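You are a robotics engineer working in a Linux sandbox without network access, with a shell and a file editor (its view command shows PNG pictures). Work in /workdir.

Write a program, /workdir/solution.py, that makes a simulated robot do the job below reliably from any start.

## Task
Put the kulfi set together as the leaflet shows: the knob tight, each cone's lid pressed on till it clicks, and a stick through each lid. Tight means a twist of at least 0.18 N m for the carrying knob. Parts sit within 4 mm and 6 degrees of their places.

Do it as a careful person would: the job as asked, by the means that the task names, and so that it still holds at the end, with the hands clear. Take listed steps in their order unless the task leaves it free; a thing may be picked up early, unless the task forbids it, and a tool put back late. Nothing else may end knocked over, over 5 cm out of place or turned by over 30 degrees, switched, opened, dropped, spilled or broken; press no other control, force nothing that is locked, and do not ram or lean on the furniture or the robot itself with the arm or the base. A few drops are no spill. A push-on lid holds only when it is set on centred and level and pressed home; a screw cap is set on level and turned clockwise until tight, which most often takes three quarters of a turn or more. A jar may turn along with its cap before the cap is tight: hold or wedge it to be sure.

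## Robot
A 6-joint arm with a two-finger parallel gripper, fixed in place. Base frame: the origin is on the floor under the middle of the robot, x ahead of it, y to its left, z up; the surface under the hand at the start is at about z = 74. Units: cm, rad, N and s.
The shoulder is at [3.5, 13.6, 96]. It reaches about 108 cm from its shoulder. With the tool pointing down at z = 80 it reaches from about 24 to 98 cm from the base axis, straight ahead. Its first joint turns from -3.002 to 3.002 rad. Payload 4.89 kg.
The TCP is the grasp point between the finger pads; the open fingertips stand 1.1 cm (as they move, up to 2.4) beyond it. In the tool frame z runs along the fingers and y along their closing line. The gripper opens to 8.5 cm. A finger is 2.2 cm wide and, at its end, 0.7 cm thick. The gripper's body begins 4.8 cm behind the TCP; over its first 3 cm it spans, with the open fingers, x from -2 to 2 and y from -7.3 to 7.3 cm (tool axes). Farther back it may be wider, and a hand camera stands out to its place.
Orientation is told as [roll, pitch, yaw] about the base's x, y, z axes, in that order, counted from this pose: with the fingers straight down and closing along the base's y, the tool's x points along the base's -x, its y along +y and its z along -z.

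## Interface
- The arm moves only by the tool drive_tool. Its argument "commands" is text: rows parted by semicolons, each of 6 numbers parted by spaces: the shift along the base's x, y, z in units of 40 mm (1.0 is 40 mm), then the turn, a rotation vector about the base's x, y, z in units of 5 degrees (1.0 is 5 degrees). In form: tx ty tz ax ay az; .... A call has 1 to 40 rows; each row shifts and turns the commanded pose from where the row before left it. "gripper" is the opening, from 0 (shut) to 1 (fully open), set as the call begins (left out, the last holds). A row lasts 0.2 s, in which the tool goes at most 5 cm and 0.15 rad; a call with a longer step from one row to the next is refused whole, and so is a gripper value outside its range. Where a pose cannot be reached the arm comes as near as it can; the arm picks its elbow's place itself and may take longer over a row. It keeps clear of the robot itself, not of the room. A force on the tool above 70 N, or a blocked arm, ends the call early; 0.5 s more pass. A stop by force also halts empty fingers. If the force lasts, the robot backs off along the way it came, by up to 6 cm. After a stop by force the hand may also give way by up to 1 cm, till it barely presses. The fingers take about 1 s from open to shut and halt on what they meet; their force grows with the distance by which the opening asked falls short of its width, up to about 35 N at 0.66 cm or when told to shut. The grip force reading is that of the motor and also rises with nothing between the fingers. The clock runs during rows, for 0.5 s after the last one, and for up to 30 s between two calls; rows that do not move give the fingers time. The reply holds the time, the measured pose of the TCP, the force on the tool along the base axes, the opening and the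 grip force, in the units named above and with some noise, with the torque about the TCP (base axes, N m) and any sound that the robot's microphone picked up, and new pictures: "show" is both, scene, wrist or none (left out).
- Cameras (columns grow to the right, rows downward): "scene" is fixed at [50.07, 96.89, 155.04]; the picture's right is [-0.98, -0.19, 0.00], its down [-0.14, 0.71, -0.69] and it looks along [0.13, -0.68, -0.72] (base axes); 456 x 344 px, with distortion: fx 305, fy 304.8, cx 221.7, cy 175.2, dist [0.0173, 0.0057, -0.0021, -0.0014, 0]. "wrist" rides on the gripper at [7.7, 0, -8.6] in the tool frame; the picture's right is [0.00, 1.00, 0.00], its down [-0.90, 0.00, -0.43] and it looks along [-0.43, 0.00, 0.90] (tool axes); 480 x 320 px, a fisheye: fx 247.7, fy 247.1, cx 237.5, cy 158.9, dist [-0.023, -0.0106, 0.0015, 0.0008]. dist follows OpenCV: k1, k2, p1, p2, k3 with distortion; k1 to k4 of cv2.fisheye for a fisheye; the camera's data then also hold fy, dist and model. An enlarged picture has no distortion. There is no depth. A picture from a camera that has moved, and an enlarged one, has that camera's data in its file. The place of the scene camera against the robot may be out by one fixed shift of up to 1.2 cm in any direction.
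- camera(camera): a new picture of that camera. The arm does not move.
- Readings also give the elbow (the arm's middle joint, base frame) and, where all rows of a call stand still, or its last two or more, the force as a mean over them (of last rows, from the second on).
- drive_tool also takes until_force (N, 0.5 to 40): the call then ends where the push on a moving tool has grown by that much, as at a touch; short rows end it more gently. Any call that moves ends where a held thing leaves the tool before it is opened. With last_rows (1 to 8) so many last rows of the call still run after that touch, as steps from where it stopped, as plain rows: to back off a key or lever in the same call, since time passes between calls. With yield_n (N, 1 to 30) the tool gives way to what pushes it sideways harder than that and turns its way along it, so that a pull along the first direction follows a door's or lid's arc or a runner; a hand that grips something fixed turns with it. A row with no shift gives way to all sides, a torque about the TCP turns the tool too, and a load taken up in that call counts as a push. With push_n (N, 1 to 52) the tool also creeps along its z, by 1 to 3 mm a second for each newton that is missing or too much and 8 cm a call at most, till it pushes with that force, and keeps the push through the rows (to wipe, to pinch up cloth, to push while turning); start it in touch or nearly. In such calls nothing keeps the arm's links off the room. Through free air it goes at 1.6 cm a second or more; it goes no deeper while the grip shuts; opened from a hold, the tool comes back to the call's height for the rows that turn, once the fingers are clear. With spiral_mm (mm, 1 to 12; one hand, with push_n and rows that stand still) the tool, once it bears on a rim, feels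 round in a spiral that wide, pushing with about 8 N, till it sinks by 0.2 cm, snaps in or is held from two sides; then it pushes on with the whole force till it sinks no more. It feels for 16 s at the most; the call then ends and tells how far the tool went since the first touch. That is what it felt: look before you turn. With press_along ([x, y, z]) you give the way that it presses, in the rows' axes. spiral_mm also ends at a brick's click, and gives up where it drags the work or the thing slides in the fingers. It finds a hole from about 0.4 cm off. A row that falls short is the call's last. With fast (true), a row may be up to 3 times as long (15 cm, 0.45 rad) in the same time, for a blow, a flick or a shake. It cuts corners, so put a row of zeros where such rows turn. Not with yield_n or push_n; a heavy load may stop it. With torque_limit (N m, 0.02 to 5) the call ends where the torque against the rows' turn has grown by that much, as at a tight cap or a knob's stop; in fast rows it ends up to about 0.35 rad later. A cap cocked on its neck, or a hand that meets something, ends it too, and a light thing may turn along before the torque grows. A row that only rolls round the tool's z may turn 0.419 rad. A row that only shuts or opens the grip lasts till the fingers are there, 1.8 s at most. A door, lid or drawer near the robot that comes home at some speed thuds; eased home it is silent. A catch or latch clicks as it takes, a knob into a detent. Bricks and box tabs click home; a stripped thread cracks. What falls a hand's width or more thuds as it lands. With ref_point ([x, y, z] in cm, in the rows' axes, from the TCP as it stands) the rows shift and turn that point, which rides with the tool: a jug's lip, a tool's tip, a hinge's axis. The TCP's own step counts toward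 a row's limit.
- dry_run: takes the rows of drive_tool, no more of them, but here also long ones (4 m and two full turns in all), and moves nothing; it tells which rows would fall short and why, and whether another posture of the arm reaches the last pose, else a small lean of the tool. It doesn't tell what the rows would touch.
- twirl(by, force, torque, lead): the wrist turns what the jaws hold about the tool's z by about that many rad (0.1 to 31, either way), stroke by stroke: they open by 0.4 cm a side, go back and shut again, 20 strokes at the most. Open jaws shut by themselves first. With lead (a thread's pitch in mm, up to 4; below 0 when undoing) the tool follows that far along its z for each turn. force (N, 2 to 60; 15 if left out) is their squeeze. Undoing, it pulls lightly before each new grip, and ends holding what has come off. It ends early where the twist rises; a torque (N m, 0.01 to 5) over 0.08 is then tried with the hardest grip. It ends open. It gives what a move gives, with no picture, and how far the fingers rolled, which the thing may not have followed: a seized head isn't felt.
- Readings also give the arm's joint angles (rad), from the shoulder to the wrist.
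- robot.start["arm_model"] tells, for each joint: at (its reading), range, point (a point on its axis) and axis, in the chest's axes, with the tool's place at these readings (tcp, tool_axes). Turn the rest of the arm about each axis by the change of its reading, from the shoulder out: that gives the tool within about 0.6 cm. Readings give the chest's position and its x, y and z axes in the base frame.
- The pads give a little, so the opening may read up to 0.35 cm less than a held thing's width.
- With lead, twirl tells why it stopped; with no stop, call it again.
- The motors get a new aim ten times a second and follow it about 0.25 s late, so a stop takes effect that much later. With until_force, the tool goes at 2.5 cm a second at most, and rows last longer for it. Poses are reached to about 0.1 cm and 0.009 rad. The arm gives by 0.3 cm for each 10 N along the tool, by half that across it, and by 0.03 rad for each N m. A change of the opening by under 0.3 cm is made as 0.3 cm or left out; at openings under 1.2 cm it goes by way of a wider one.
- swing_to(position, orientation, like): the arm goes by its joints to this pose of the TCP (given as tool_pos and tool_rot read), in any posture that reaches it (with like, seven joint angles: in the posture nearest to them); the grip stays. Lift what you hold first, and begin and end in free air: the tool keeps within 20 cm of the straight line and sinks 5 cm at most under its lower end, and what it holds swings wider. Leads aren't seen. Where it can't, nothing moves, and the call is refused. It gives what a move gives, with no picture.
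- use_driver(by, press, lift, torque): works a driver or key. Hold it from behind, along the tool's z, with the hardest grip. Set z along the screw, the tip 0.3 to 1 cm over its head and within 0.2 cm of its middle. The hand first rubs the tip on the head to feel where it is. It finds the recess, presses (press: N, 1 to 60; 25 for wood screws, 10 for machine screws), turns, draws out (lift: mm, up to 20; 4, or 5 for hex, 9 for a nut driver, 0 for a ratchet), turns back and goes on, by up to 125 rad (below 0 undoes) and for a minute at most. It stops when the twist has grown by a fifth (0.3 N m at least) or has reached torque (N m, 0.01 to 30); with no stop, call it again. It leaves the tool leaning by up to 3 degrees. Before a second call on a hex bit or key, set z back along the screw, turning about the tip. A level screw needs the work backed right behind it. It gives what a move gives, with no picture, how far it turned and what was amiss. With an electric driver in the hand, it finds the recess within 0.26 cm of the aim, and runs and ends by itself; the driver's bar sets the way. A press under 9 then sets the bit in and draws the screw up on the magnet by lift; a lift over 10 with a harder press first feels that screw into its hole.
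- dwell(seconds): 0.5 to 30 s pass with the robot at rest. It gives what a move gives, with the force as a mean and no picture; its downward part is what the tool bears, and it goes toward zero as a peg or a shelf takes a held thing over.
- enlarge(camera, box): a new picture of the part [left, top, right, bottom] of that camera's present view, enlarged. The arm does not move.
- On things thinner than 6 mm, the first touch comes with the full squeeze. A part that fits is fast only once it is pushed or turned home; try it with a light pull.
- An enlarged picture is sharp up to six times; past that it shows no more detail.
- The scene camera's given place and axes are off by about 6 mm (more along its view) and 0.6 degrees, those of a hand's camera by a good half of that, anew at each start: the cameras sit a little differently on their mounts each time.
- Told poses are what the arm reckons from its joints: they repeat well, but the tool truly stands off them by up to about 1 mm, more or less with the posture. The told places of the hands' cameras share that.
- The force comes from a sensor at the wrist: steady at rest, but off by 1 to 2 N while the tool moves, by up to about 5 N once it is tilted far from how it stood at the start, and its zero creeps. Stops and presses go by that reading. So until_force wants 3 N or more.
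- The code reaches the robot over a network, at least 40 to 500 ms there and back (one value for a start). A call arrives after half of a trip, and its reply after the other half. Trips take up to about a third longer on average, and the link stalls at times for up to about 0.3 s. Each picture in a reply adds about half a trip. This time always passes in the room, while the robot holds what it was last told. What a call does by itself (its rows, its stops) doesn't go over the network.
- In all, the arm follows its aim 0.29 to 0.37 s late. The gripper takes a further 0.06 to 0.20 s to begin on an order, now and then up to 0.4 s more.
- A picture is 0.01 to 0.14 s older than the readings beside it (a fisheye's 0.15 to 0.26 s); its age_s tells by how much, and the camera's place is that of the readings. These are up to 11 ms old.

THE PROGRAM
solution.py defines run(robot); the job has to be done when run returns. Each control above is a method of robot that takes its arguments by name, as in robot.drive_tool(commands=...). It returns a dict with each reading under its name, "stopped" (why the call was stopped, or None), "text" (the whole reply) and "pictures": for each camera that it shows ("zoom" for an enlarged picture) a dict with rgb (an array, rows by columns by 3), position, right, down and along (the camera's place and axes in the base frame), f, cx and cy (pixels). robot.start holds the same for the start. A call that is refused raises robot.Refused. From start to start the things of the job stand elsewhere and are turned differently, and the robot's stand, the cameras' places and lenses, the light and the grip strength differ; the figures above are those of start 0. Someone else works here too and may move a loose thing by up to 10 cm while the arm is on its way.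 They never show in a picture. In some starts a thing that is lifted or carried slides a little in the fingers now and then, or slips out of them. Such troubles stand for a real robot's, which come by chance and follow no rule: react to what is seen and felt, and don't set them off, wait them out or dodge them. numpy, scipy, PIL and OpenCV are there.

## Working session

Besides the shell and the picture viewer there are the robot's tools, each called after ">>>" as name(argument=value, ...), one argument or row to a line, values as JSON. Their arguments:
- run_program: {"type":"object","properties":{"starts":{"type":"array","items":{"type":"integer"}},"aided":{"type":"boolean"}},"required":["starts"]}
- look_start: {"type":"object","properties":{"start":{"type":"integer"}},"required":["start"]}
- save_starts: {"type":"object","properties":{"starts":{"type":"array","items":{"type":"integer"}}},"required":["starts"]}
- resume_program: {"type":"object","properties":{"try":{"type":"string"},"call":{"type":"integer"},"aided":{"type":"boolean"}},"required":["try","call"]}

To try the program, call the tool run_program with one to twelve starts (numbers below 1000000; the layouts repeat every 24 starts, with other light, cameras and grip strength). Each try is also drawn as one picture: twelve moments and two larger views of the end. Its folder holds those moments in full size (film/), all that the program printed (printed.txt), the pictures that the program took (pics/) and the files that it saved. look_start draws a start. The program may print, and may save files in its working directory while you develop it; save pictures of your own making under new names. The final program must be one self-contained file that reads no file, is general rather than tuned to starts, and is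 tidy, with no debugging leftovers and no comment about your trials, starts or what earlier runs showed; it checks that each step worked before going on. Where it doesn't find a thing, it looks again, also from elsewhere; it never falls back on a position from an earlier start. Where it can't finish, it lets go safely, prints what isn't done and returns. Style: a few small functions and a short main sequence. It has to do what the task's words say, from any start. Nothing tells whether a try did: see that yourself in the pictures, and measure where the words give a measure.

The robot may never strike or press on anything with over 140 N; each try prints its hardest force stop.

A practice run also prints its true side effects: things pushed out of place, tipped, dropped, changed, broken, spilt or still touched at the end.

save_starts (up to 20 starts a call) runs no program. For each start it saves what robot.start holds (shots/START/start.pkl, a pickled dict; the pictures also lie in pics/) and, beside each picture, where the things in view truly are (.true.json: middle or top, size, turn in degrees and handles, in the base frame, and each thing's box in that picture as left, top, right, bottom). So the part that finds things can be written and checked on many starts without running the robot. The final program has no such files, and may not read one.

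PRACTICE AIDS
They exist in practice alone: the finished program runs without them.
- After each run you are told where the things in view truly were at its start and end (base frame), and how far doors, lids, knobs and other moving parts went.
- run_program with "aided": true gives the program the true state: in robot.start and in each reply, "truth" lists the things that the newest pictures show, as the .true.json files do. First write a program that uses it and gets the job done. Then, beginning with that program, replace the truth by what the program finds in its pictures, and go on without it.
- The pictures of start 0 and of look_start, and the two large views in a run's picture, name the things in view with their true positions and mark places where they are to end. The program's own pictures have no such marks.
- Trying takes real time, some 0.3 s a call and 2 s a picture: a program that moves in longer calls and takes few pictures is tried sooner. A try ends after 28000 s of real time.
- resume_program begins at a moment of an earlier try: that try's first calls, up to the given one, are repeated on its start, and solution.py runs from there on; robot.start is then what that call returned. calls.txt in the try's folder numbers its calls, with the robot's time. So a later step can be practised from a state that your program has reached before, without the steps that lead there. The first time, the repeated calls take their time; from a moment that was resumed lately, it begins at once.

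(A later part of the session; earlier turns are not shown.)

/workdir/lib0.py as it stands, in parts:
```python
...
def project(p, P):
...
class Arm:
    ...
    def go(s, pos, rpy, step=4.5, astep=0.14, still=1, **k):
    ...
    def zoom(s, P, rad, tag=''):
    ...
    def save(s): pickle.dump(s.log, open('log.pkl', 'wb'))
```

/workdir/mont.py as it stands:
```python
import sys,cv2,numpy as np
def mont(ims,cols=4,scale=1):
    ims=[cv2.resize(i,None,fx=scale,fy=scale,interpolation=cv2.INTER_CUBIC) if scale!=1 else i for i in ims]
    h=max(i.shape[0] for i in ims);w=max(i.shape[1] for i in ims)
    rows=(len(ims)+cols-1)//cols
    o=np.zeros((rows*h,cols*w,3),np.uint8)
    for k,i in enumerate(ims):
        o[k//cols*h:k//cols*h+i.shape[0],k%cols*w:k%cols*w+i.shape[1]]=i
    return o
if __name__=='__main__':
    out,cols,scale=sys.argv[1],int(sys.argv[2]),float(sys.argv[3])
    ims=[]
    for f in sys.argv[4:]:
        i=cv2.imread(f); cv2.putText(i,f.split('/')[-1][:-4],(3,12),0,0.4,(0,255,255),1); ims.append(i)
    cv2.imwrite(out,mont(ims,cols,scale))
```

```bash
cd /workdir; R=$(ls -d runs/* | tail -1); echo $R; cut -c1-420 $R/printed.txt | head -60; cat > showlog.py <<'E'
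import pickle,cv2,sys
from mont import mont
L=pickle.load(open(sys.argv[1]+'/log.pkl','rb'))
ims=[]
for k,l in enumerate(L):
    i=l['pic']['rgb'][...,::-1].copy(); cv2.putText(i,f'{k} {l["tag"]}',(3,14),0,0.5,(0,255,255),1); ims.append(i)
sel=[int(a) for a in sys.argv[2:]] or range(len(ims))
cv2.imwrite('v/a.png',mont([ims[k] for k in sel],4))
E
python3 showlog.py $R
```

```text
runs/007_start1
[40 32 78] [0 0 0] -> [40.06, 32.0, 77.98] [0.0, 0.004, 0.0] [-0.4, -0.4, 0.4] [0.06, -0.07, -0.02] 0.0 23.4 None
[40.  32.  74.5] [0 0 0] -> [40.05, 32.01, 76.42] [0.0, 0.004, 0.0] [-0.8, -0.3, 1.2] [0.02, -0.08, 0.01] 0.0 23.4 stopped in row 13: the force on the tool changed by as much as was asked; the commanded pose now lies on the row's line, as far along as the tool got
    time_s: 6.4 | tool_pos: [40.05, 32.01, 76.42] | tool_rot: [0.0, 0.004, 0.0] | ft_force: [-0.8, -0.3, 1.2] | torque: [0.02, -0.08, 0.01] | width: 0.0 | gripper_force: 23.4 | stopped in row 13: the force on the tool changed by as much as was asked; the commanded pose now lies on the row's line, as far along as the tool got
[40 32 78] [0 0 0] -> [40.0, 31.95, 78.0] [-0.002, -0.003, 0.0] [-0.2, -0.4, -0.7] [0.04, 0.0, -0.03] 2.79 0.1 None
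[40.  32.  74.5] [0 0 0] -> [40.01, 32.0, 76.38] [-0.002, -0.003, 0.0] [0.1, -0.1, 0.0] [0.01, 0.01, 0.0] 2.79 0.0 stopped in row 13: the force on the tool changed by as much as was asked; the commanded pose now lies on the row's line, as far along as the tool got
    time_s: 11.8 | tool_pos: [40.01, 32.0, 76.38] | tool_rot: [-0.002, -0.003, 0.0] | ft_force: [0.1, -0.1, 0.0] | torque: [0.01, 0.01, 0.0] | width: 2.79 | gripper_force: 0.0 | stopped in row 13: the force on the tool changed by as much as was asked; the commanded pose now lies on the row's line, as far along as the tool got
[40 32 78] [0 0 0] -> [39.98, 31.99, 78.0] [-0.002, -0.003, 0.0] [-1.0, 0.0, -0.5] [-0.01, -0.12, -0.02] 4.28 0.1 None
[40.  32.  74.5] [0 0 0] -> [40.02, 32.0, 76.21] [-0.002, -0.002, 0.0] [-0.3, 0.0, 0.5] [0.0, -0.04, -0.01] 4.28 0.0 stopped in row 14: the force on the tool changed by as much as was asked; the commanded pose now lies on the row's line, as far along as the tool got
    time_s: 17.2 | tool_pos: [40.02, 32.0, 76.21] | tool_rot: [-0.002, -0.002, 0.0] | ft_force: [-0.3, 0.0, 0.5] | torque: [0.0, -0.04, -0.01] | width: 4.28 | gripper_force: 0.0 | stopped in row 14: the force on the tool changed by as much as was asked; the commanded pose now lies on the row's line, as far along as the tool got
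[40 32 78] [0 0 0] -> [40.0, 31.96, 78.0] [0.003, 0.004, 0.0] [-0.3, 0.0, -0.5] [0.0, -0.03, -0.02] 6.01 0.1 None
[40.  32.  74.5] [0 0 0] -> [39.93, 31.97, 75.92] [0.003, 0.004, 0.0] [-0.4, 0.1, 0.6] [-0.01, -0.07, 0.02] 6.01 0.0 stopped in row 16: the force on the tool changed by as much as was asked; the commanded pose now lies on the row's line, as far along as the tool got
    time_s: 23.1 | tool_pos: [39.93, 31.97, 75.92] | tool_rot: [0.003, 0.004, 0.0] | ft_force: [-0.4, 0.1, 0.6] | torque: [-0.01, -0.07, 0.02] | width: 6.01 | gripper_force: 0.0 | stopped in row 16: the force on the tool changed by as much as was asked; the commanded pose now lies on the row's line, as far along as the tool got
[40 32 78] [0 0 0] -> [40.0, 31.97, 77.97] [-0.002, -0.004, 0.0] [0.0, 0.3, -0.6] [-0.06, 0.02, -0.01] 8.48 0.0 None
[40.  32.  74.5] [0 0 0] -> [40.05, 32.0, 75.1] [0.0, -0.002, 0.0] [-0.1, -0.3, 1.1] [0.04, 0.01, 0.03] 8.52 0.3 stopped in row 22: the force on the tool changed by as much as was asked; the commanded pose now lies on the row's line, as far along as the tool got
    time_s: 30.1 | tool_pos: [40.05, 32.0, 75.1] | tool_rot: [0.0, -0.002, 0.0] | ft_force: [-0.1, -0.3, 1.1] | torque: [0.04, 0.01, 0.03] | width: 8.52 | gripper_force: 0.3 | stopped in row 22: the force on the tool changed by as much as was asked; the commanded pose now lies on the row's line, as far along as the tool got
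[40 32 95] [0 0 0] -> [39.91, 31.98, 95.01] [-0.002, -0.004, 0.0] [-0.6, -0.2, -0.6] [0.01, -0.07, 0.0] 8.48 0.0 None
[62  2 92] [0 0 0] -> [61.94, 2.01, 92.04] [-0.002, -0.004, 0.0] [-0.6, 0.3, -0.3] [-0.06, -0.06, -0.01] 4.68 0.1 None
[62  2 92] [0.   0.   1.57] -> [61.96, 2.02, 92.06] [-0.002, -0.003, 1.565] [-0.3, 0.2, -0.3] [-0.04, -0.03, -0.01] 4.68 0.0 None
[62  2 92] [ 0.    0.   -1.57] -> [61.92, 2.02, 92.0] [0.002, -0.002, -1.564] [-0.2, -0.6, -0.2] [0.08, -0.02, 0.01] 4.68 0.0 None
[56.8 57.6 95. ] [0 0 0] -> [56.73, 57.73, 95.0] [0.004, 0.0, 0.002] [0.0, -0.1, 0.0] [0.01, 0.01, 0.0] 4.28 0.0 None
[56.8 57.6 87. ] [0 0 0] -> [56.68, 57.62, 86.99] [0.004, 0.0, 0.002] [0.0, 0.0, 0.3] [-0.02, 0.01, 0.01] 4.28 0.2 None
[56.8 57.6 87. ] [ 0.     0.    -0.052] -> [56.68, 57.63, 87.02] [0.004, 0.0, -0.048] [-0.5, -0.1, 0.1] [0.01, -0.05, 0.01] 4.28 0.0 None
[56.8 57.6 81.4] [ 0.     0.    -0.052] -> [56.72, 57.66, 81.37] [0.004, 0.0, -0.048] [-0.4, -0.2, 0.6] [0.02, -0.03, 0.0] 4.28 0.0 None
[56.8 57.6 81.4] [ 0.     0.    -0.052] -> [56.72, 57.65, 81.38] [0.004, 0.0, -0.048] [-0.3, -0.4, 0.0] [0.11, -0.05, -0.01] 2.0 31.7 None
[56.8 57.6 95. ] [ 0.     0.    -0.052] -> [56.72, 57.68, 95.0] [0.004, 0.0, -0.048] [-0.1, -0.4, -1.6] [0.07, 0.0, 0.0] 2.0 30.7 None
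[62.68 28.27 95.  ] [ 0.     0.    -1.536] -> [62.54, 28.36, 95.02] [-0.002, -0.005, -1.531] [-0.6, 0.3, -1.5] [-0.05, -0.06, -0.01] 2.0 31.6 None
[62.68 28.27 89.  ] [ 0.     0.    -1.536] -> [62.56, 28.34, 89.02] [-0.002, -0.005, -1.531] [-0.1, 0.1, -0.4] [-0.02, -0.01, 0.0] 2.0 32.5 None
[62.68 28.27 81.5 ] [ 0.     0.    -1.536] -> [62.61, 28.34, 82.4] [0.002, -0.004, -1.531] [0.7, 0.0, -0.9] [-0.01, 0.01, -0.01] 2.0 31.9 stopped in row 19: the force on the tool changed by as much as was asked; the commanded pose now lies on the row's line, as far along as the tool got
    time_s: 68.7 | tool_pos: [62.61, 28.34, 82.4] | tool_rot: [0.002, -0.004, -1.531] | ft_force: [0.7, 0.0, -0.9] | torque: [-0.01, 0.01, -0.01] | width: 2.0 | gripper_force: 31.9 | stopped in row 19: the force on the tool changed by as much as was asked; the commanded pose now lies on the row's line, as far along as the tool got
[62.61 28.34 82.4 ] [ 0.     0.    -1.536] -> [62.54, 28.29, 82.43] [-0.005, 0.002, -1.539] [-0.6, 0.0, 0.4] [0.01, -0.07, 0.0] 4.32 0.0 None
[62.61 28.34 92.4 ] [ 0.     0.    -1.536] -> [62.55, 28.3, 92.46] [-0.002, 0.004, -1.54] [-0.1, -0.1, -0.5] [0.02, -0.01, -0.02] 4.32 0.0 None
[49.3 43.2 92. ] [0.  0.  0.7] -> [49.26, 43.2, 92.1] [-0.005, 0.003, 0.697] [0.3, -0.4, 0.5] [0.05, 0.04, 0.0] 5.12 0.0 None
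[49.3 43.2 83. ] [0.  0.  0.7] -> [49.29, 43.19, 83.06] [-0.006, 0.003, 0.695] [-0.7, -0.2, 0.4] [0.03, -0.07, 0.01] 5.12 0.0 None
[49.3 43.2 83. ] [0.    0.    1.798] -> [49.29, 43.2, 83.08] [-0.004, 0.003, 1.796] [0.1, -0.1, 0.1] [0.0, 0.03, 0.01] 5.12 0.0 None
[49.3 43.2 77.2] [0.    0.    1.798] -> [49.27, 43.2, 77.31] [-0.003, 0.004, 1.794] [-0.4, -0.3, 0.6] [0.05, -0.03, 0.01] 5.12 0.0 None
[49.3 43.2 77.2] [0.    0.    1.798] -> [49.26, 43.2, 77.33] [-0.003, 0.004, 1.794] [-0.2, -0.3, 0.4] [0.05, 0.0, 0.0] 3.08 31.3 None
[49.3 43.2 90. ] [0.    0.    1.798] -> [49.26, 43.2, 90.12] [-0.003, 0.004, 1.794] [-0.4, 0.1, -0.9] [-0.02, -0.05, -0.02] 3.08 32.0 None
[62.68 28.27 90.  ] [0.    0.    1.798] -> [62.63, 28.23, 90.08] [-0.003, 0.004, 1.794] [-0.5, 0.4, -0.1] [-0.06, -0.06, 0.0] 3.08 31.5 None
[62.68 28.27 85.5 ] [0.    0.    1.798] -> [62.66, 28.3, 86.96] [-0.003, 0.004, 1.794] [-0.5, -0.4, 0.1] [0.04, -0.05, -0.01] 3.08 31.9 stopped in row 18: the force on the tool changed by as much as was asked; the commanded pose now lies on the row's line, as far along as the tool got
    time_s: 94.8 | tool_pos: [62.66, 28.3, 86.96] | tool_rot: [-0.003, 0.004, 1.794] | ft_force: [-0.5, -0.4, 0.1] | torque: [0.04, -0.05, -0.01] | width: 3.08 | gripper_force: 31.9 | stopped in row 18: the force on the tool changed by as much as was asked; the commanded pose now lies on the row's line, as far along as the tool got
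    time_s: 163.8 | tool_pos: [62.73, 28.29, 86.76] | tool_rot: [-0.012, -0.009, -2.393] | ft_force: [0.0, 0.1, -0.3] | mean force: [-0.19, 0.07, -0.51] | torque: [-0.01, 0.0, 0.0] | width: 4.6 | gripper_force: 0.0 | fingers rolled: 19.897 | strokes: 7
    time_s: 229.6 | tool_pos: [62.65, 28.32, 86.48] | tool_rot: [-0.002, 0.0, -2.382] | ft_force: [-0.3, -0.7, -0.4] | mean force: [0.01, -0.71, -0.48] | torque: [0.09, -0.03, 0.0] | width: 4.68 | gripper_force: 0.1 | fingers rolled: 15.708 | strokes: 6
    time_s: 256.1 | tool_pos: [62.68, 28.27, 86.49] | tool_rot: [0.0, 0.0, -0.794] | ft_force: [-0.7, 0.0, 0.0] | mean force: [-0.55, 0.1, -0.2] | torque: [-0.01, -0.06, 0.0] | width: 4.6 | gripper_force: 0.1 | fingers rolled: 2.234 | strokes: 3 | stopped: the twist at the wrist rose to the torque asked for
[62.68 28.27 96.49] [ 0.     0.    -0.794] -> [62.65, 28.26, 96.46] [0.0, -0.002, -0.794] [-0.2, 0.2, -1.1] [-0.05, 0.0, -0.01] 6.01 0.1 None
```

View /workdir/v/a.png

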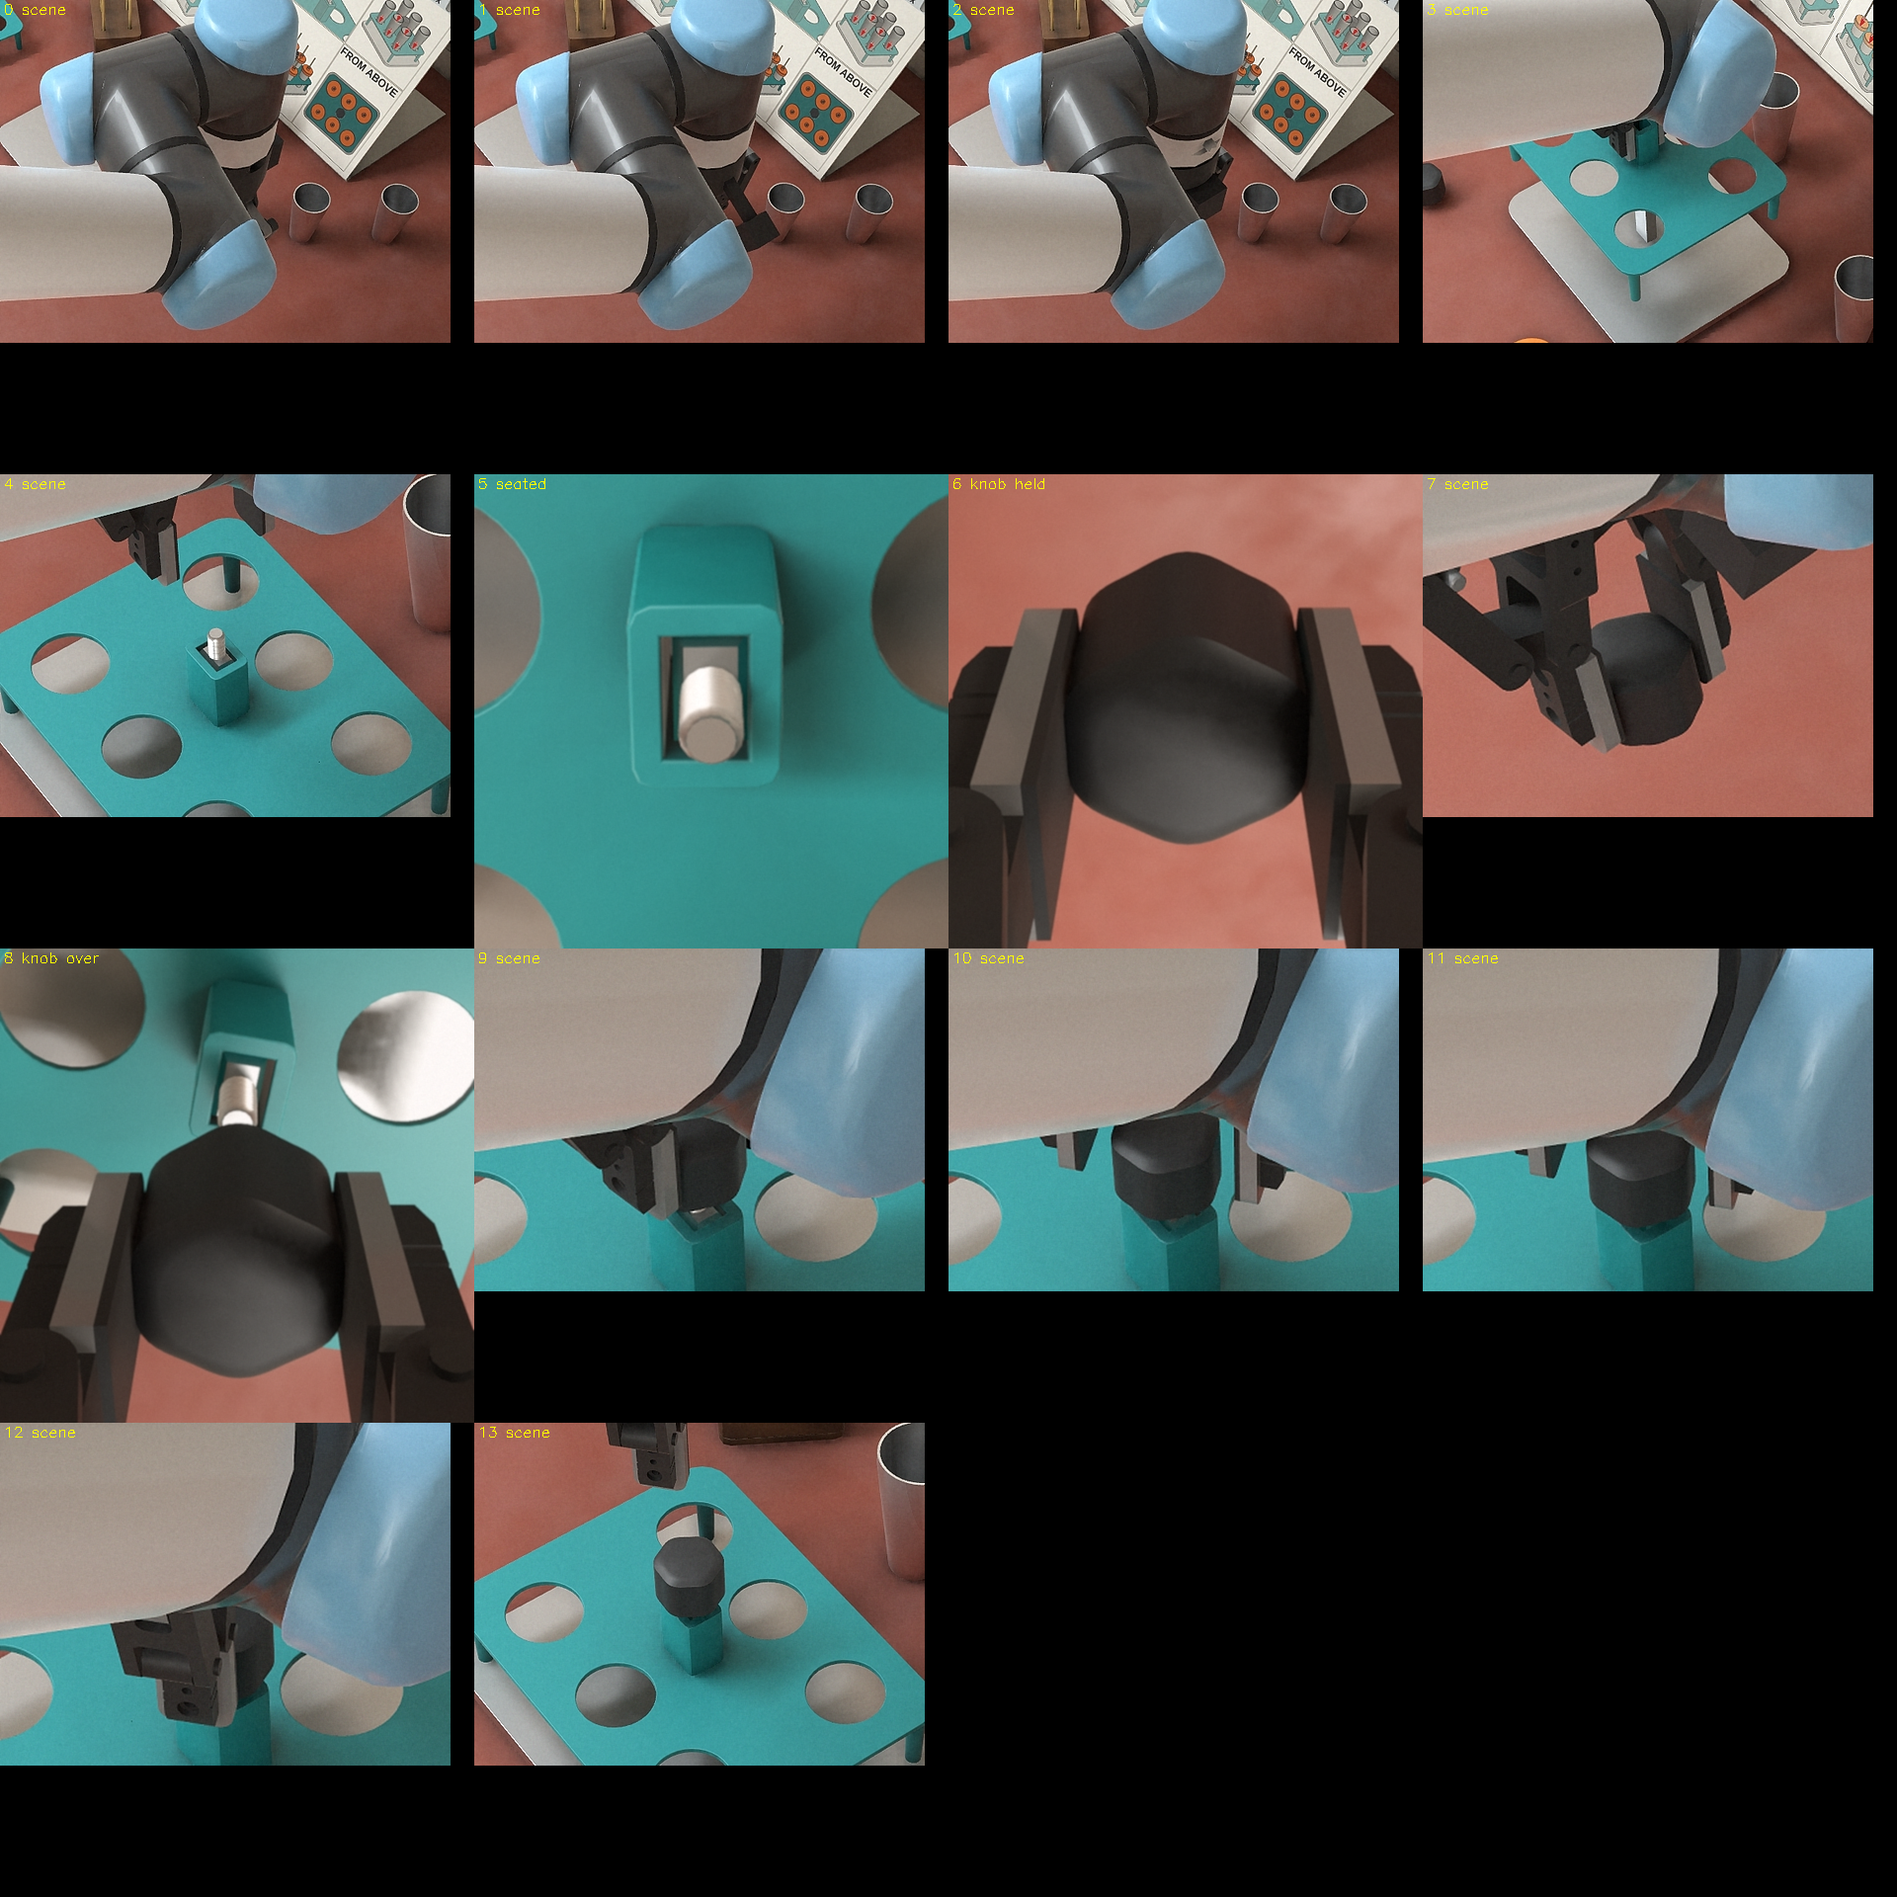

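```bash
cd /workdir; cat > e4.py <<'E'
def run(robot):
    a = Arm(robot); a.verbose = True
    robot.start['pictures'] = robot.camera(camera='wrist')['pictures']
    robot.start['pictures'].update(robot.camera(camera='scene')['pictures'])
    def get(n, near=None):
        l = [t for t in robot.camera(camera='wrist')['truth'] if t['name'] == n]
        if near is not None: l.sort(key=lambda t: np.hypot(*(np.array(t['centre'][:2]) - near[:2])))
        print(l[0]); return l[0]
    def txt(r): print('   ', ' | '.join(l for l in r['text'].split('\n') if not l.startswith(('joint', 'elbow', 'chest', 'tool_', 'ft_', 'torque', 'width', 'gripper', 'stopped in'))))
    def sync(r):
        a.r = r; a.pos = np.array(r['tool_pos']); a.rot = Rot.from_euler('xyz', r['tool_rot']); txt(r)
    def here(dz): return a.pos + [0, 0, dz]
    def scene(P, rad):
        p = robot.start['pictures']['scene']; c = project(p, P); h = rad * p['f'] / np.linalg.norm(np.array(P) - p['position'])
        o = robot.enlarge(camera='scene', box=[int(max(0, c[0]-h)), int(max(0, c[1]-h)), int(min(456, c[0]+h)), int(min(344, c[1]+h))])
        a.log.append(dict(tag='scene', pic=o['pictures']['zoom'], tool_pos=a.r['tool_pos'], tool_rot=a.r['tool_rot'], q=a.r['joint angles']))
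    B = np.array([62.66, 28.27]); by = np.radians(-88)
    def hole(i, j): return B + Rot.from_euler('z', by).apply([6.2 * i, 4.4 * j, 0])[:2]
    yaw = by + np.pi / 2; o = [0, 0, yaw]
    for y in (0, 1.57, -1.57):
        a.go([78, 30, 105], [0, -1.1, 0], gripper=0.55) if y == 0 else a.go([78, 30, 105], (Rot.from_euler('y', -1.1) * Rot.from_euler('z', y)).as_euler('xyz'))
        scene([70, 30, 108], 16)
    a.go([70, 20, 100], o)
    for c, h, l in (([71.46, 10.73], hole(0, -1), [47.86, 22.49]), ([77.4, 30.4], hole(0, 1), [55.8, 12.0])):
        a.go([*c, 96], o, gripper=0.7); a.go([*c, 88], o); c = get('kulfi cone', c)['centre'][:2]
        a.go([*c, 88], o); a.go([*c, 81.8], o, step=2); a.go([*c, 81.8], o, gripper=0, still=5)
        a.go([*c, 96], o, step=3); a.zoom([*c, 93], 6, 'cone held')
        a.go([*h, 96], o); a.go([*h, 88], o); a.zoom([*h, 84], 8, 'cone over')
        txt(a.go([*h, 82], o, step=0.4, until_force=4)); a.go(here(0), o, gripper=5.2 / 8.5, still=4)
        a.go([*h, 90], o); a.zoom([*h, 83.2], 3.5, 'cone in'); get('kulfi cone', h)
        a.go([*h, 92], o); a.go([*l, 92], o, gripper=0.35); a.go([*l, 83], o); l = get('cone lid', l)['centre'][:2]
        a.go([*l, 83], o); a.go([*l, 78.2], o, step=2); txt(a.go([*l, 77], o, step=0.15, until_force=3))
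        a.go(here(0.05), o, gripper=0, still=6)
        a.go([*l, 91], o, step=3); a.zoom([*l, 88.3], 3.5, 'lid held')
        a.go([*h, 91], o); a.go([*h, 88], o); a.zoom([*h, 84.5], 4, 'lid over')
        txt(a.go([*h, 84], o, step=0.15, until_force=4))
        for k in range(8):
            txt(a.go(here(-0.15), o, step=0.15, still=2))
            if a.r['ft_force'][2] > 45: break
        a.go(here(0.5), o, gripper=0.35, still=4); a.go([*h, 92], o); a.zoom([*h, 83.5], 3.5, 'lid on'); get('cone lid', h)
    for s, h in (([75.6, 43.5], hole(0, -1)), ([79.1, 42.0], hole(0, 1))):
        a.go([*h, 96], o); a.go([*s, 96], o, gripper=0.25); t = get('bamboo stick', s); s = t['centre'][:2]
        a.go([*s, 88], o, step=2); a.go([*s, 88], o, gripper=0, still=5); a.go([*s, 94], o, step=1); a.go([*s, 103], o)
        a.zoom([*s, 96], 6, 'stick held'); a.go([*h, 103], o); a.go([*h, 99], o); a.zoom([*h, 85], 2, 'stick over'); print(get('bamboo stick', h))
        txt(a.go([*h, 88], o, step=0.4, until_force=3)); a.go(here(0), o, gripper=0.25, still=4); a.go(here(7), o); a.zoom([*h, 86], 5, 'stick in')
        get('bamboo stick', h)
    a.save()
E
cat lib0.py e4.py > solution.py; tail -2 runs/007_start1/calls.txt
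```

```text
52 257.8 s drive_tool
53 258.0 s enlarge
```

>>> resume_program(
  try="runs/007_start1",
  call=53,
  aided=true,
)

```text
start 1: the program crashed; ended at 258 s after 0 calls; force stops 0; side effects: none; picture: runs/008_start1/film.png
truly, at the start (base frame, cm): carrier base middle [62.7, 28.2, 79.1], turned -88.0 degrees; cone rack middle [56.8, 57.6, 77.9], turned -3.0 degrees; kulfi cone middle [71.5, 10.7, 78.1], turned -5.0 degrees; bamboo stick middle [79.5, 50.5, 81.5], turned -119.0 degrees; kulfi cone middle [78.3, 3.1, 78.1], turned -171.0 degrees; bamboo stick middle [77.5, 47.0, 81.5], turned -119.0 degrees; kulfi cone middle [86.7, -2.9, 78.1], turned 33.0 degrees; bamboo stick middle [75.6, 43.5, 81.5], turned -119.0 degrees; kulfi cone middle [77.4, 30.4, 78.1], turned 27.0 degrees; bamboo stick middle [83.0, 49.0, 81.5], turned -119.0 degrees; kulfi cone middle [83.0, 19.5, 78.1], turned -100.0 degrees; bamboo stick middle [80.8, 45.2, 81.5], turned -119.0 degrees; kulfi cone middle [69.6, -17.8, 78.1], turned -33.0 degrees; bamboo stick middle [79.1, 42.0, 81.5], turned -119.0 degrees; carrying knob middle [49.3, 43.2, 75.5], turned -167.0 degrees; cone lid middle [54.9, -13.2, 75.0], turned 99.0 degrees
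truly, at the end (base frame, cm): carrier base middle [62.7, 28.2, 79.1], turned -88.0 degrees; cone rack middle [62.6, 28.2, 78.9], turned -88.0 degrees; kulfi cone middle [71.5, 10.7, 78.1], turned -5.0 degrees; bamboo stick middle [79.5, 50.5, 81.5], turned -119.0 degrees; kulfi cone middle [78.3, 3.1, 78.1], turned -171.0 degrees; bamboo stick middle [77.5, 47.0, 81.5], turned -119.0 degrees; kulfi cone middle [86.7, -2.9, 78.1], turned 33.0 degrees; bamboo stick middle [75.6, 43.5, 81.5], turned -119.0 degrees; kulfi cone middle [77.4, 30.4, 78.1], turned 27.0 degrees; bamboo stick middle [83.0, 49.0, 81.5], turned -119.0 degrees; kulfi cone middle [83.0, 19.5, 78.1], turned -100.0 degrees; bamboo stick middle [80.8, 45.2, 81.5], turned -119.0 degrees; kulfi cone middle [69.6, -17.8, 78.1], turned -33.0 degrees; bamboo stick middle [79.1, 42.0, 81.5], turned -119.0 degrees; carrying knob middle [62.7, 28.2, 84.4], turned 179.0 degrees; cone lid middle [54.9, -13.2, 75.0], turned 99.0 degrees
Traceback (most recent call last):
  File "solution.py", line 45, in run
    a = Arm(robot); a.verbose = True
  File "solution.py", line 18, in __init__
    s.wrist = robot.start['pictures']['wrist']
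              ~~~~~~~~~~~~~~~~~~~~~~~^^^^^^^^^
KeyError: 'wrist'
```

```bash
cd /workdir; R=$(ls -d runs/* | tail -1); echo $R; sed 's/stopped in row \([0-9]*\): the force on the tool changed by.*/STOP \1/' $R/printed.txt | grep -v ' 0\.[0-3] None' | cut -c1-250 | sed 's/^\[[^>]*> //'; python3 showlog.py $R
```

```text
runs/008_start1
Traceback (most recent call last):
  File "solution.py", line 45, in run
    a = Arm(robot); a.verbose = True
  File "solution.py", line 18, in __init__
    s.wrist = robot.start['pictures']['wrist']
              ~~~~~~~~~~~~~~~~~~~~~~~^^^^^^^^^
KeyError: 'wrist'Traceback (most recent call last):
  File "/workdir/showlog.py", line 3, in <module>
    L=pickle.load(open(sys.argv[1]+'/log.pkl','rb'))
                  ~~~~^^^^^^^^^^^^^^^^^^^^^^^^^^^^^
FileNotFoundError: [Errno 2] No such file or directory: 'runs/008_start1/log.pkl'
```

```bash
cd /workdir; python3 - <<'E'
s=open('e4.py').read()
s=s.replace("""    a = Arm(robot); a.verbose = True
    robot.start['pictures'] = robot.camera(camera='wrist')['pictures']
    robot.start['pictures'].update(robot.camera(camera='scene')['pictures'])
""","""    robot.start = robot.drive_tool(commands='0 0 0 0 0 0', show='both')
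    a = Arm(robot); a.verbose = True
""")
open('e4.py','w').write(s)
E
cat lib0.py e4.py > solution.py
```

```text
(no output)
```

>>> resume_program(
  try="runs/007_start1",
  call=53,
  aided=true,
)

```text
start 1: the program ran to its end; ended at 448 s after 126 calls; force stops 1, the hardest at 81 N; side effects: none; picture: runs/009_start1/film.png
truly, at the start (base frame, cm): carrier base middle [62.7, 28.2, 79.1], turned -88.0 degrees; cone rack middle [56.8, 57.6, 77.9], turned -3.0 degrees; kulfi cone middle [71.5, 10.7, 78.1], turned -5.0 degrees; bamboo stick middle [79.5, 50.5, 81.5], turned -119.0 degrees; kulfi cone middle [78.3, 3.1, 78.1], turned -171.0 degrees; bamboo stick middle [77.5, 47.0, 81.5], turned -119.0 degrees; kulfi cone middle [86.7, -2.9, 78.1], turned 33.0 degrees; bamboo stick middle [75.6, 43.5, 81.5], turned -119.0 degrees; kulfi cone middle [77.4, 30.4, 78.1], turned 27.0 degrees; bamboo stick middle [83.0, 49.0, 81.5], turned -119.0 degrees; kulfi cone middle [83.0, 19.5, 78.1], turned -100.0 degrees; bamboo stick middle [80.8, 45.2, 81.5], turned -119.0 degrees; kulfi cone middle [69.6, -17.8, 78.1], turned -33.0 degrees; bamboo stick middle [79.1, 42.0, 81.5], turned -119.0 degrees; carrying knob middle [49.3, 43.2, 75.5], turned -167.0 degrees; cone lid middle [54.9, -13.2, 75.0], turned 99.0 degrees
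truly, at the end (base frame, cm): carrier base middle [62.7, 28.3, 79.1], turned -88.0 degrees; cone rack middle [62.6, 28.2, 78.9], turned -88.0 degrees; kulfi cone middle [58.3, 28.0, 79.1], turned -5.0 degrees; bamboo stick middle [79.2, 50.6, 81.5], turned -119.0 degrees; kulfi cone middle [78.3, 3.1, 78.1], turned -171.0 degrees; bamboo stick middle [77.3, 47.1, 81.5], turned -119.0 degrees; kulfi cone middle [86.7, -2.9, 78.1], turned 33.0 degrees; bamboo stick middle [58.3, 28.1, 82.4], turned -110.0 degrees; kulfi cone middle [67.1, 28.4, 79.1], turned 36.0 degrees; bamboo stick middle [82.9, 49.1, 81.5], turned -119.0 degrees; kulfi cone middle [83.0, 19.5, 78.1], turned -100.0 degrees; bamboo stick middle [80.6, 45.3, 81.5], turned -119.0 degrees; kulfi cone middle [69.6, -17.8, 78.1], turned -33.0 degrees; bamboo stick middle [67.1, 28.4, 82.4], turned -112.0 degrees; carrying knob middle [62.7, 28.3, 84.4], turned 179.0 degrees; cone lid middle [67.1, 28.4, 83.4], turned 101.0 degrees
.035] -> [58.37, 28.16, 96.19] [0.0, 0.005, 0.037] [-0.7, -0.2, -0.5] [0.02, -0.05, 0.01] 2.08 0.0 None
{'name': 'bamboo stick', 'centre': [58.3, 28.1, 82.4], 'size': [0.4, 0.4, 14.0], 'yaw': -110.0, 'tilt': 0, 'foot_top_z': [75.4, 89.4]}
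[67.06 28.42 96.  ] [0.    0.    0.035] -> [67.01, 28.36, 95.98] [0.0, 0.007, 0.036] [-1.2, -0.4, -0.5] [0.04, -0.14, 0.0] 2.08 0.1 None
[79.1 42.  96. ] [0.    0.    0.035] -> [79.03, 42.03, 95.95] [-0.002, 0.007, 0.036] [-0.4, -1.1, -0.5] [0.15, -0.04, 0.01] 2.08 0.1 None
{'name': 'bamboo stick', 'centre': [79.1, 42.0, 81.5], 'size': [0.4, 0.4, 14.0], 'yaw': -119.0, 'tilt': 2, 'foot_top_z': [74.5, 88.5]}
[79.1 42.  88. ] [0.    0.    0.035] -> [79.05, 42.01, 88.0] [0.0, 0.007, 0.036] [-0.2, -0.3, -0.1] [0.04, -0.01, 0.02] 2.08 0.0 None
[79.1 42.  88. ] [0.    0.    0.035] -> [79.05, 41.99, 88.01] [-0.002, 0.005, 0.037] [-0.1, -0.9, 0.1] [-0.03, 0.0, 0.02] 0.36 28.3 None
[79.1 42.  94. ] [0.    0.    0.035] -> [79.02, 42.01, 93.95] [0.0, 0.007, 0.037] [-0.2, -0.2, -1.2] [0.03, -0.02, -0.01] 0.36 27.5 None
[ 79.1  42.  103. ] [0.    0.    0.035] -> [79.01, 41.97, 103.0] [0.0, 0.005, 0.037] [-0.7, -0.2, -0.6] [0.03, -0.08, -0.01] 0.36 27.3 None
[ 67.06  28.42 103.  ] [0.    0.    0.035] -> [66.99, 28.38, 103.0] [0.0, 0.007, 0.037] [0.3, -0.3, -0.6] [0.03, 0.05, 0.01] 0.36 27.5 None
[67.06 28.42 99.  ] [0.    0.    0.035] -> [67.0, 28.39, 98.95] [0.0, 0.005, 0.037] [-0.4, -0.4, -0.1] [0.04, -0.02, 0.02] 0.36 28.0 None
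{'name': 'bamboo stick', 'centre': [67.1, 28.4, 92.5], 'size': [0.4, 0.4, 14.0], 'yaw': -112.0, 'tilt': 1, 'foot_top_z': [85.5, 99.5]}
{'name': 'bamboo stick', 'centre': [67.1, 28.4, 92.5], 'size': [0.4, 0.4, 14.0], 'yaw': -112.0, 'tilt': 1, 'foot_top_z': [85.5, 99.5]}
[67.06 28.42 88.  ] [0.    0.    0.035] -> [67.03, 28.44, 88.87] [0.0, 0.005, 0.037] [-0.5, -0.8, 0.3] [0.11, -0.08, 0.03] 0.36 27.8 stopped in row 28: the force on the tool changed by as much as was asked; the commanded pose now lies on the row's line, as far along as the tool got
    time_s: 444.4 | stops so far: 1, the hardest at 81 N
[67.03 28.44 88.87] [0.    0.    0.035] -> [67.02, 28.44, 88.88] [-0.005, -0.002, 0.028] [-0.3, -0.6, -0.6] [0.09, -0.02, 0.02] 2.08 0.0 None
[67.03 28.44 95.87] [0.    0.    0.035] -> [67.0, 28.44, 95.89] [-0.005, -0.002, 0.028] [-0.1, -0.1, -0.9] [0.01, 0.0, 0.0] 2.08 0.1 None
{'name': 'bamboo stick', 'centre': [67.1, 28.4, 82.4], 'size': [0.4, 0.4, 14.0], 'yaw': -112.0, 'tilt': 2, 'foot_top_z': [75.4, 89.4]}
```

```bash
cd /workdir; R=$(ls -d runs/* | tail -1); echo $R; sed 's/stopped in row \([0-9]*\): the force on the tool changed by.*/STOP \1/' $R/printed.txt | grep -v ' 0\.[0-3] None' | cut -c1-250 | sed 's/^\[[^>]*> //' | grep -v '^ *time_s: [0-9.]*$' | grep -v '^ *time_s: [0-9.]* | mean force: [^|]*$'; python3 showlog.py $R
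```

```text
runs/009_start1
{'name': 'kulfi cone', 'centre': [71.5, 10.7, 78.1], 'size': [4.3, 4.3, 8.2], 'yaw': -5.0, 'tilt': 0, 'foot_top_z': [74.0, 82.2]}
[71.53, 10.74, 81.76] [-0.004, -0.002, 0.033] [-0.6, -0.3, 0.1] [0.04, -0.05, 0.01] 4.2 31.2 None
[71.48, 10.74, 95.98] [-0.004, -0.002, 0.033] [-0.5, -0.2, -1.0] [0.02, -0.06, 0.0] 4.2 31.0 None
[58.26, 28.16, 95.92] [-0.004, -0.002, 0.033] [0.4, -0.5, -0.4] [0.07, 0.09, 0.01] 4.2 31.4 None
[58.21, 28.12, 87.95] [-0.004, -0.002, 0.033] [-0.1, -0.2, -0.3] [0.02, 0.02, 0.02] 4.2 30.7 None
[58.28, 28.12, 82.77] [-0.004, -0.003, 0.033] [0.0, -0.2, 0.8] [0.07, -0.07, 0.03] 4.2 30.9 STOP 15
{'name': 'kulfi cone', 'centre': [58.2, 28.1, 79.1], 'size': [4.3, 4.3, 8.2], 'yaw': -5.0, 'tilt': 0, 'foot_top_z': [75.0, 83.2]}
{'name': 'cone lid', 'centre': [47.9, 22.5, 75.0], 'size': [5.2, 5.2, 2.0], 'yaw': 146.0, 'tilt': 0, 'foot_top_z': [74.0, 76.0]}
[47.83, 22.53, 77.47] [0.002, 0.005, 0.033] [-0.6, 0.3, -0.1] [-0.05, -0.05, 0.03] 2.96 0.0 STOP 8
[47.84, 22.47, 77.54] [-0.003, -0.002, 0.033] [0.0, 0.1, 0.8] [0.01, 0.04, 0.01] 1.4 31.0 None
[47.87, 22.47, 91.04] [-0.003, -0.002, 0.033] [-0.4, -0.4, -0.9] [0.05, -0.04, -0.01] 1.4 31.9 None
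[58.22, 28.1, 90.96] [-0.003, -0.002, 0.033] [-0.8, -0.6, -0.5] [0.06, -0.08, 0.0] 1.4 32.1 None
[58.23, 28.09, 88.04] [-0.003, -0.002, 0.033] [-0.2, -0.1, 0.2] [0.0, -0.01, 0.02] 1.4 31.5 None
[58.26, 28.09, 86.07] [-0.003, -0.002, 0.033] [0.0, -0.3, 1.1] [0.05, 0.07, 0.02] 1.4 31.3 STOP 16
[58.27, 28.09, 86.06] [-0.003, -0.002, 0.033] [-0.6, -0.3, 5.0] [0.02, 0.09, 0.01] 1.4 32.0 None
[58.28, 28.1, 86.05] [-0.003, -0.004, 0.033] [-0.9, -0.4, 7.2] [0.02, 0.1, 0.02] 1.4 31.9 None
[58.3, 28.1, 86.04] [-0.003, -0.004, 0.033] [-1.7, -0.5, 9.9] [-0.01, 0.11, 0.01] 1.4 31.9 None
[58.31, 28.1, 86.03] [-0.003, -0.004, 0.033] [-2.7, -0.7, 14.5] [-0.05, 0.15, 0.02] 1.4 31.6 None
[58.31, 28.1, 86.05] [-0.003, -0.004, 0.033] [-3.4, -1.1, 16.6] [-0.02, 0.17, 0.02] 1.4 32.1 None
[58.32, 28.09, 86.04] [-0.003, -0.004, 0.033] [-4.4, -1.5, 21.2] [-0.03, 0.22, 0.02] 1.4 31.9 None
[58.29, 28.1, 85.92] [0.0, -0.003, 0.038] [-5.1, -1.6, 22.5] [-0.09, 0.2, 0.01] 1.4 31.8 None
    time_s: 329.0 | mean force: [-4.46, -1.83, 23.05] | heard: snap
[58.29, 28.09, 85.91] [0.0, -0.005, 0.038] [-4.9, -1.8, 26.0] [-0.06, 0.24, 0.0] 1.4 31.7 None
[58.28, 28.1, 85.7] [-0.002, -0.001, 0.038] [-1.4, 0.2, 8.8] [-0.06, 0.04, 0.02] 3.41 1.0 None
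[58.25, 28.07, 90.93] [0.0, 0.0, 0.037] [0.1, -0.3, -0.9] [0.03, 0.04, -0.02] 3.0 0.0 stopped in row 2: the held thing left the tool; the commanded pose is now the measured one
{'name': 'cone lid', 'centre': [58.3, 28.0, 83.4], 'size': [5.2, 5.2, 2.0], 'yaw': 146.0, 'tilt': 0, 'foot_top_z': [82.4, 84.4]}
{'name': 'kulfi cone', 'centre': [77.4, 30.4, 78.1], 'size': [4.3, 4.3, 8.2], 'yaw': 27.0, 'tilt': 0, 'foot_top_z': [74.0, 82.2]}
[77.35, 30.42, 81.8] [0.0, 0.0, 0.037] [-0.1, 0.0, 0.6] [-0.01, -0.02, 0.03] 4.2 31.9 None
[77.36, 30.41, 96.0] [0.0, 0.0, 0.037] [-0.1, -0.1, -1.1] [0.01, 0.02, 0.0] 4.2 31.6 None
[67.0, 28.38, 96.04] [0.0, 0.0, 0.037] [0.1, -0.1, -0.6] [0.02, 0.02, 0.0] 4.2 31.5 None
[67.03, 28.44, 87.99] [0.0, 0.0, 0.037] [-0.2, -0.5, -0.3] [0.06, 0.0, 0.0] 4.2 31.3 None
[67.08, 28.44, 82.79] [0.0, -0.001, 0.039] [0.2, 0.1, 0.6] [-0.02, -0.02, -0.01] 4.2 31.8 STOP 15
{'name': 'kulfi cone', 'centre': [67.1, 28.4, 79.1], 'size': [4.3, 4.3, 8.2], 'yaw': 27.0, 'tilt': 0, 'foot_top_z': [75.0, 83.2]}
{'name': 'cone lid', 'centre': [54.9, -13.2, 75.0], 'size': [5.2, 5.2, 2.0], 'yaw': 99.0, 'tilt': 0, 'foot_top_z': [74.0, 76.0]}
[54.88, -13.16, 77.45] [0.0, 0.0, 0.028] [0.2, -0.6, -0.2] [0.08, 0.04, -0.01] 3.0 0.1 STOP 9
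[54.88, -13.18, 77.54] [0.0, 0.0, 0.037] [0.3, -0.6, 2.0] [0.12, 0.01, -0.01] 1.44 31.7 None
[54.83, -13.23, 91.0] [0.0, 0.0, 0.037] [-0.2, -0.4, -1.5] [0.04, 0.0, -0.01] 1.44 32.0 None
[67.03, 28.38, 91.0] [0.0, 0.0, 0.037] [0.0, -0.9, -0.4] [0.11, 0.02, 0.01] 1.44 31.4 None
[67.02, 28.39, 87.97] [0.0, 0.0, 0.037] [-0.1, -0.6, 0.0] [0.08, 0.0, 0.01] 1.44 31.8 None
[67.06, 28.41, 86.5] [0.0, 0.0, 0.037] [-0.1, -0.4, 0.4] [0.06, 0.03, 0.0] 1.44 32.0 STOP 13
[67.05, 28.39, 86.48] [0.002, -0.001, 0.037] [0.1, 0.0, 1.5] [0.04, 0.01, 0.0] 1.4 31.8 None
[67.02, 28.39, 86.16] [0.0, 0.0, 0.037] [-0.4, -0.2, -0.6] [0.02, -0.03, 0.0] 1.4 31.7 stopped in row 4: the force on the tool passed its limit at 81 N (the readings are from after the stop); the commanded p
    time_s: 383.4 | mean force: [-1.35, -0.35, 11.56] | heard: snap | stops so far: 1, the hardest at 81 N
[67.08, 28.46, 86.35] [0.0, 0.0, 0.037] [-0.3, -0.5, -0.7] [0.05, -0.01, 0.0] 1.4 31.8 None
    time_s: 385.9 | mean force: [-0.33, -0.58, -0.87] | stops so far: 1, the hardest at 81 N
[67.11, 28.44, 86.17] [0.0, 0.0, 0.037] [-0.6, -1.1, -0.3] [0.15, -0.06, 0.02] 1.4 31.9 None
    time_s: 387.5 | mean force: [-0.5, -0.79, -0.41] | stops so far: 1, the hardest at 81 N
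[67.11, 28.42, 86.05] [0.0, 0.0, 0.037] [-0.3, -0.5, -0.4] [0.07, -0.02, 0.02] 1.4 32.3 None
    time_s: 389.1 | mean force: [-0.38, -0.53, -0.44] | stops so far: 1, the hardest at 81 N
[67.11, 28.44, 85.97] [0.0, 0.0, 0.037] [-0.5, -0.9, 2.3] [0.08, 0.0, 0.01] 1.4 31.6 None
    time_s: 390.7 | mean force: [-0.53, -0.7, 1.92] | stops so far: 1, the hardest at 81 N
[67.11, 28.44, 85.96] [0.0, 0.0, 0.037] [-0.5, -0.9, 4.3] [0.09, 0.06, 0.01] 1.4 32.1 None
    time_s: 392.3 | mean force: [-0.78, -0.81, 4.44] | stops so far: 1, the hardest at 81 N
[67.12, 28.45, 85.95] [0.0, -0.001, 0.037] [-1.8, -0.9, 8.7] [0.07, 0.06, 0.0] 1.4 32.3 None
    time_s: 393.9 | mean force: [-1.8, -0.83, 8.52] | stops so far: 1, the hardest at 81 N
{'name': 'cone lid', 'centre': [67.1, 28.4, 83.4], 'size': [5.2, 5.2, 2.0], 'yaw': 101.0, 'tilt': 0, 'foot_top_z': [82.4, 84.4]}
{'name': 'bamboo stick', 'centre': [75.6, 43.5, 81.5], 'size': [0.4, 0.4, 14.0], 'yaw': -119.0, 'tilt': 2, 'foot_top_z': [74.5, 88.5]}
[75.74, 43.54, 88.29] [0.002, -0.001, 0.037] [-0.3, -0.4, 0.2] [0.17, -0.06, 0.01] 0.36 28.0 None
[75.71, 43.54, 94.27] [0.0, -0.001, 0.037] [-0.5, -0.2, -1.3] [0.02, -0.05, 0.0] 0.36 27.2 None
[75.66, 43.6, 103.29] [0.0, -0.001, 0.037] [0.0, -0.7, -1.1] [0.09, 0.03, 0.0] 0.36 27.1 None
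[58.31, 28.2, 103.3] [0.0, -0.001, 0.037] [0.8, 0.2, -0.4] [-0.04, 0.14, 0.01] 0.36 28.1 None
[58.39, 28.21, 99.26] [0.0, -0.001, 0.037] [0.0, -0.7, 0.5] [0.1, 0.01, 0.01] 0.36 27.4 None
{'name': 'bamboo stick', 'centre': [58.2, 28.2, 92.5], 'size': [0.4, 0.4, 14.0], 'yaw': -108.0, 'tilt': 1, 'foot_top_z': [85.5, 99.5]}
{'name': 'bamboo stick', 'centre': [58.2, 28.2, 92.5], 'size': [0.4, 0.4, 14.0], 'yaw': -108.0, 'tilt': 1, 'foot_top_z': [85.5, 99.5]}
[58.43, 28.2, 89.21] [0.0, -0.003, 0.036] [0.2, -0.3, 0.6] [0.04, -0.02, 0.0] 0.36 27.3 STOP 28
    time_s: 419.3 | stops so far: 1, the hardest at 81 N
{'name': 'bamboo stick', 'centre': [58.3, 28.1, 82.4], 'size': [0.4, 0.4, 14.0], 'yaw': -110.0, 'tilt': 0, 'foot_top_z': [75.4, 89.4]}
{'name': 'bamboo stick', 'centre': [79.1, 42.0, 81.5], 'size': [0.4, 0.4, 14.0], 'yaw': -119.0, 'tilt': 2, 'foot_top_z': [74.5, 88.5]}
[79.05, 41.99, 88.01] [-0.002, 0.005, 0.037] [-0.1, -0.9, 0.1] [-0.03, 0.0, 0.02] 0.36 28.3 None
[79.02, 42.01, 93.95] [0.0, 0.007, 0.037] [-0.2, -0.2, -1.2] [0.03, -0.02, -0.01] 0.36 27.5 None
[79.01, 41.97, 103.0] [0.0, 0.005, 0.037] [-0.7, -0.2, -0.6] [0.03, -0.08, -0.01] 0.36 27.3 None
[66.99, 28.38, 103.0] [0.0, 0.007, 0.037] [0.3, -0.3, -0.6] [0.03, 0.05, 0.01] 0.36 27.5 None
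[67.0, 28.39, 98.95] [0.0, 0.005, 0.037] [-0.4, -0.4, -0.1] [0.04, -0.02, 0.02] 0.36 28.0 None
{'name': 'bamboo stick', 'centre': [67.1, 28.4, 92.5], 'size': [0.4, 0.4, 14.0], 'yaw': -112.0, 'tilt': 1, 'foot_top_z': [85.5, 99.5]}
{'name': 'bamboo stick', 'centre': [67.1, 28.4, 92.5], 'size': [0.4, 0.4, 14.0], 'yaw': -112.0, 'tilt': 1, 'foot_top_z': [85.5, 99.5]}
[67.03, 28.44, 88.87] [0.0, 0.005, 0.037] [-0.5, -0.8, 0.3] [0.11, -0.08, 0.03] 0.36 27.8 STOP 28
    time_s: 444.4 | stops so far: 1, the hardest at 81 N
{'name': 'bamboo stick', 'centre': [67.1, 28.4, 82.4], 'size': [0.4, 0.4, 14.0], 'yaw': -112.0, 'tilt': 2, 'foot_top_z': [75.4, 89.4]}
```

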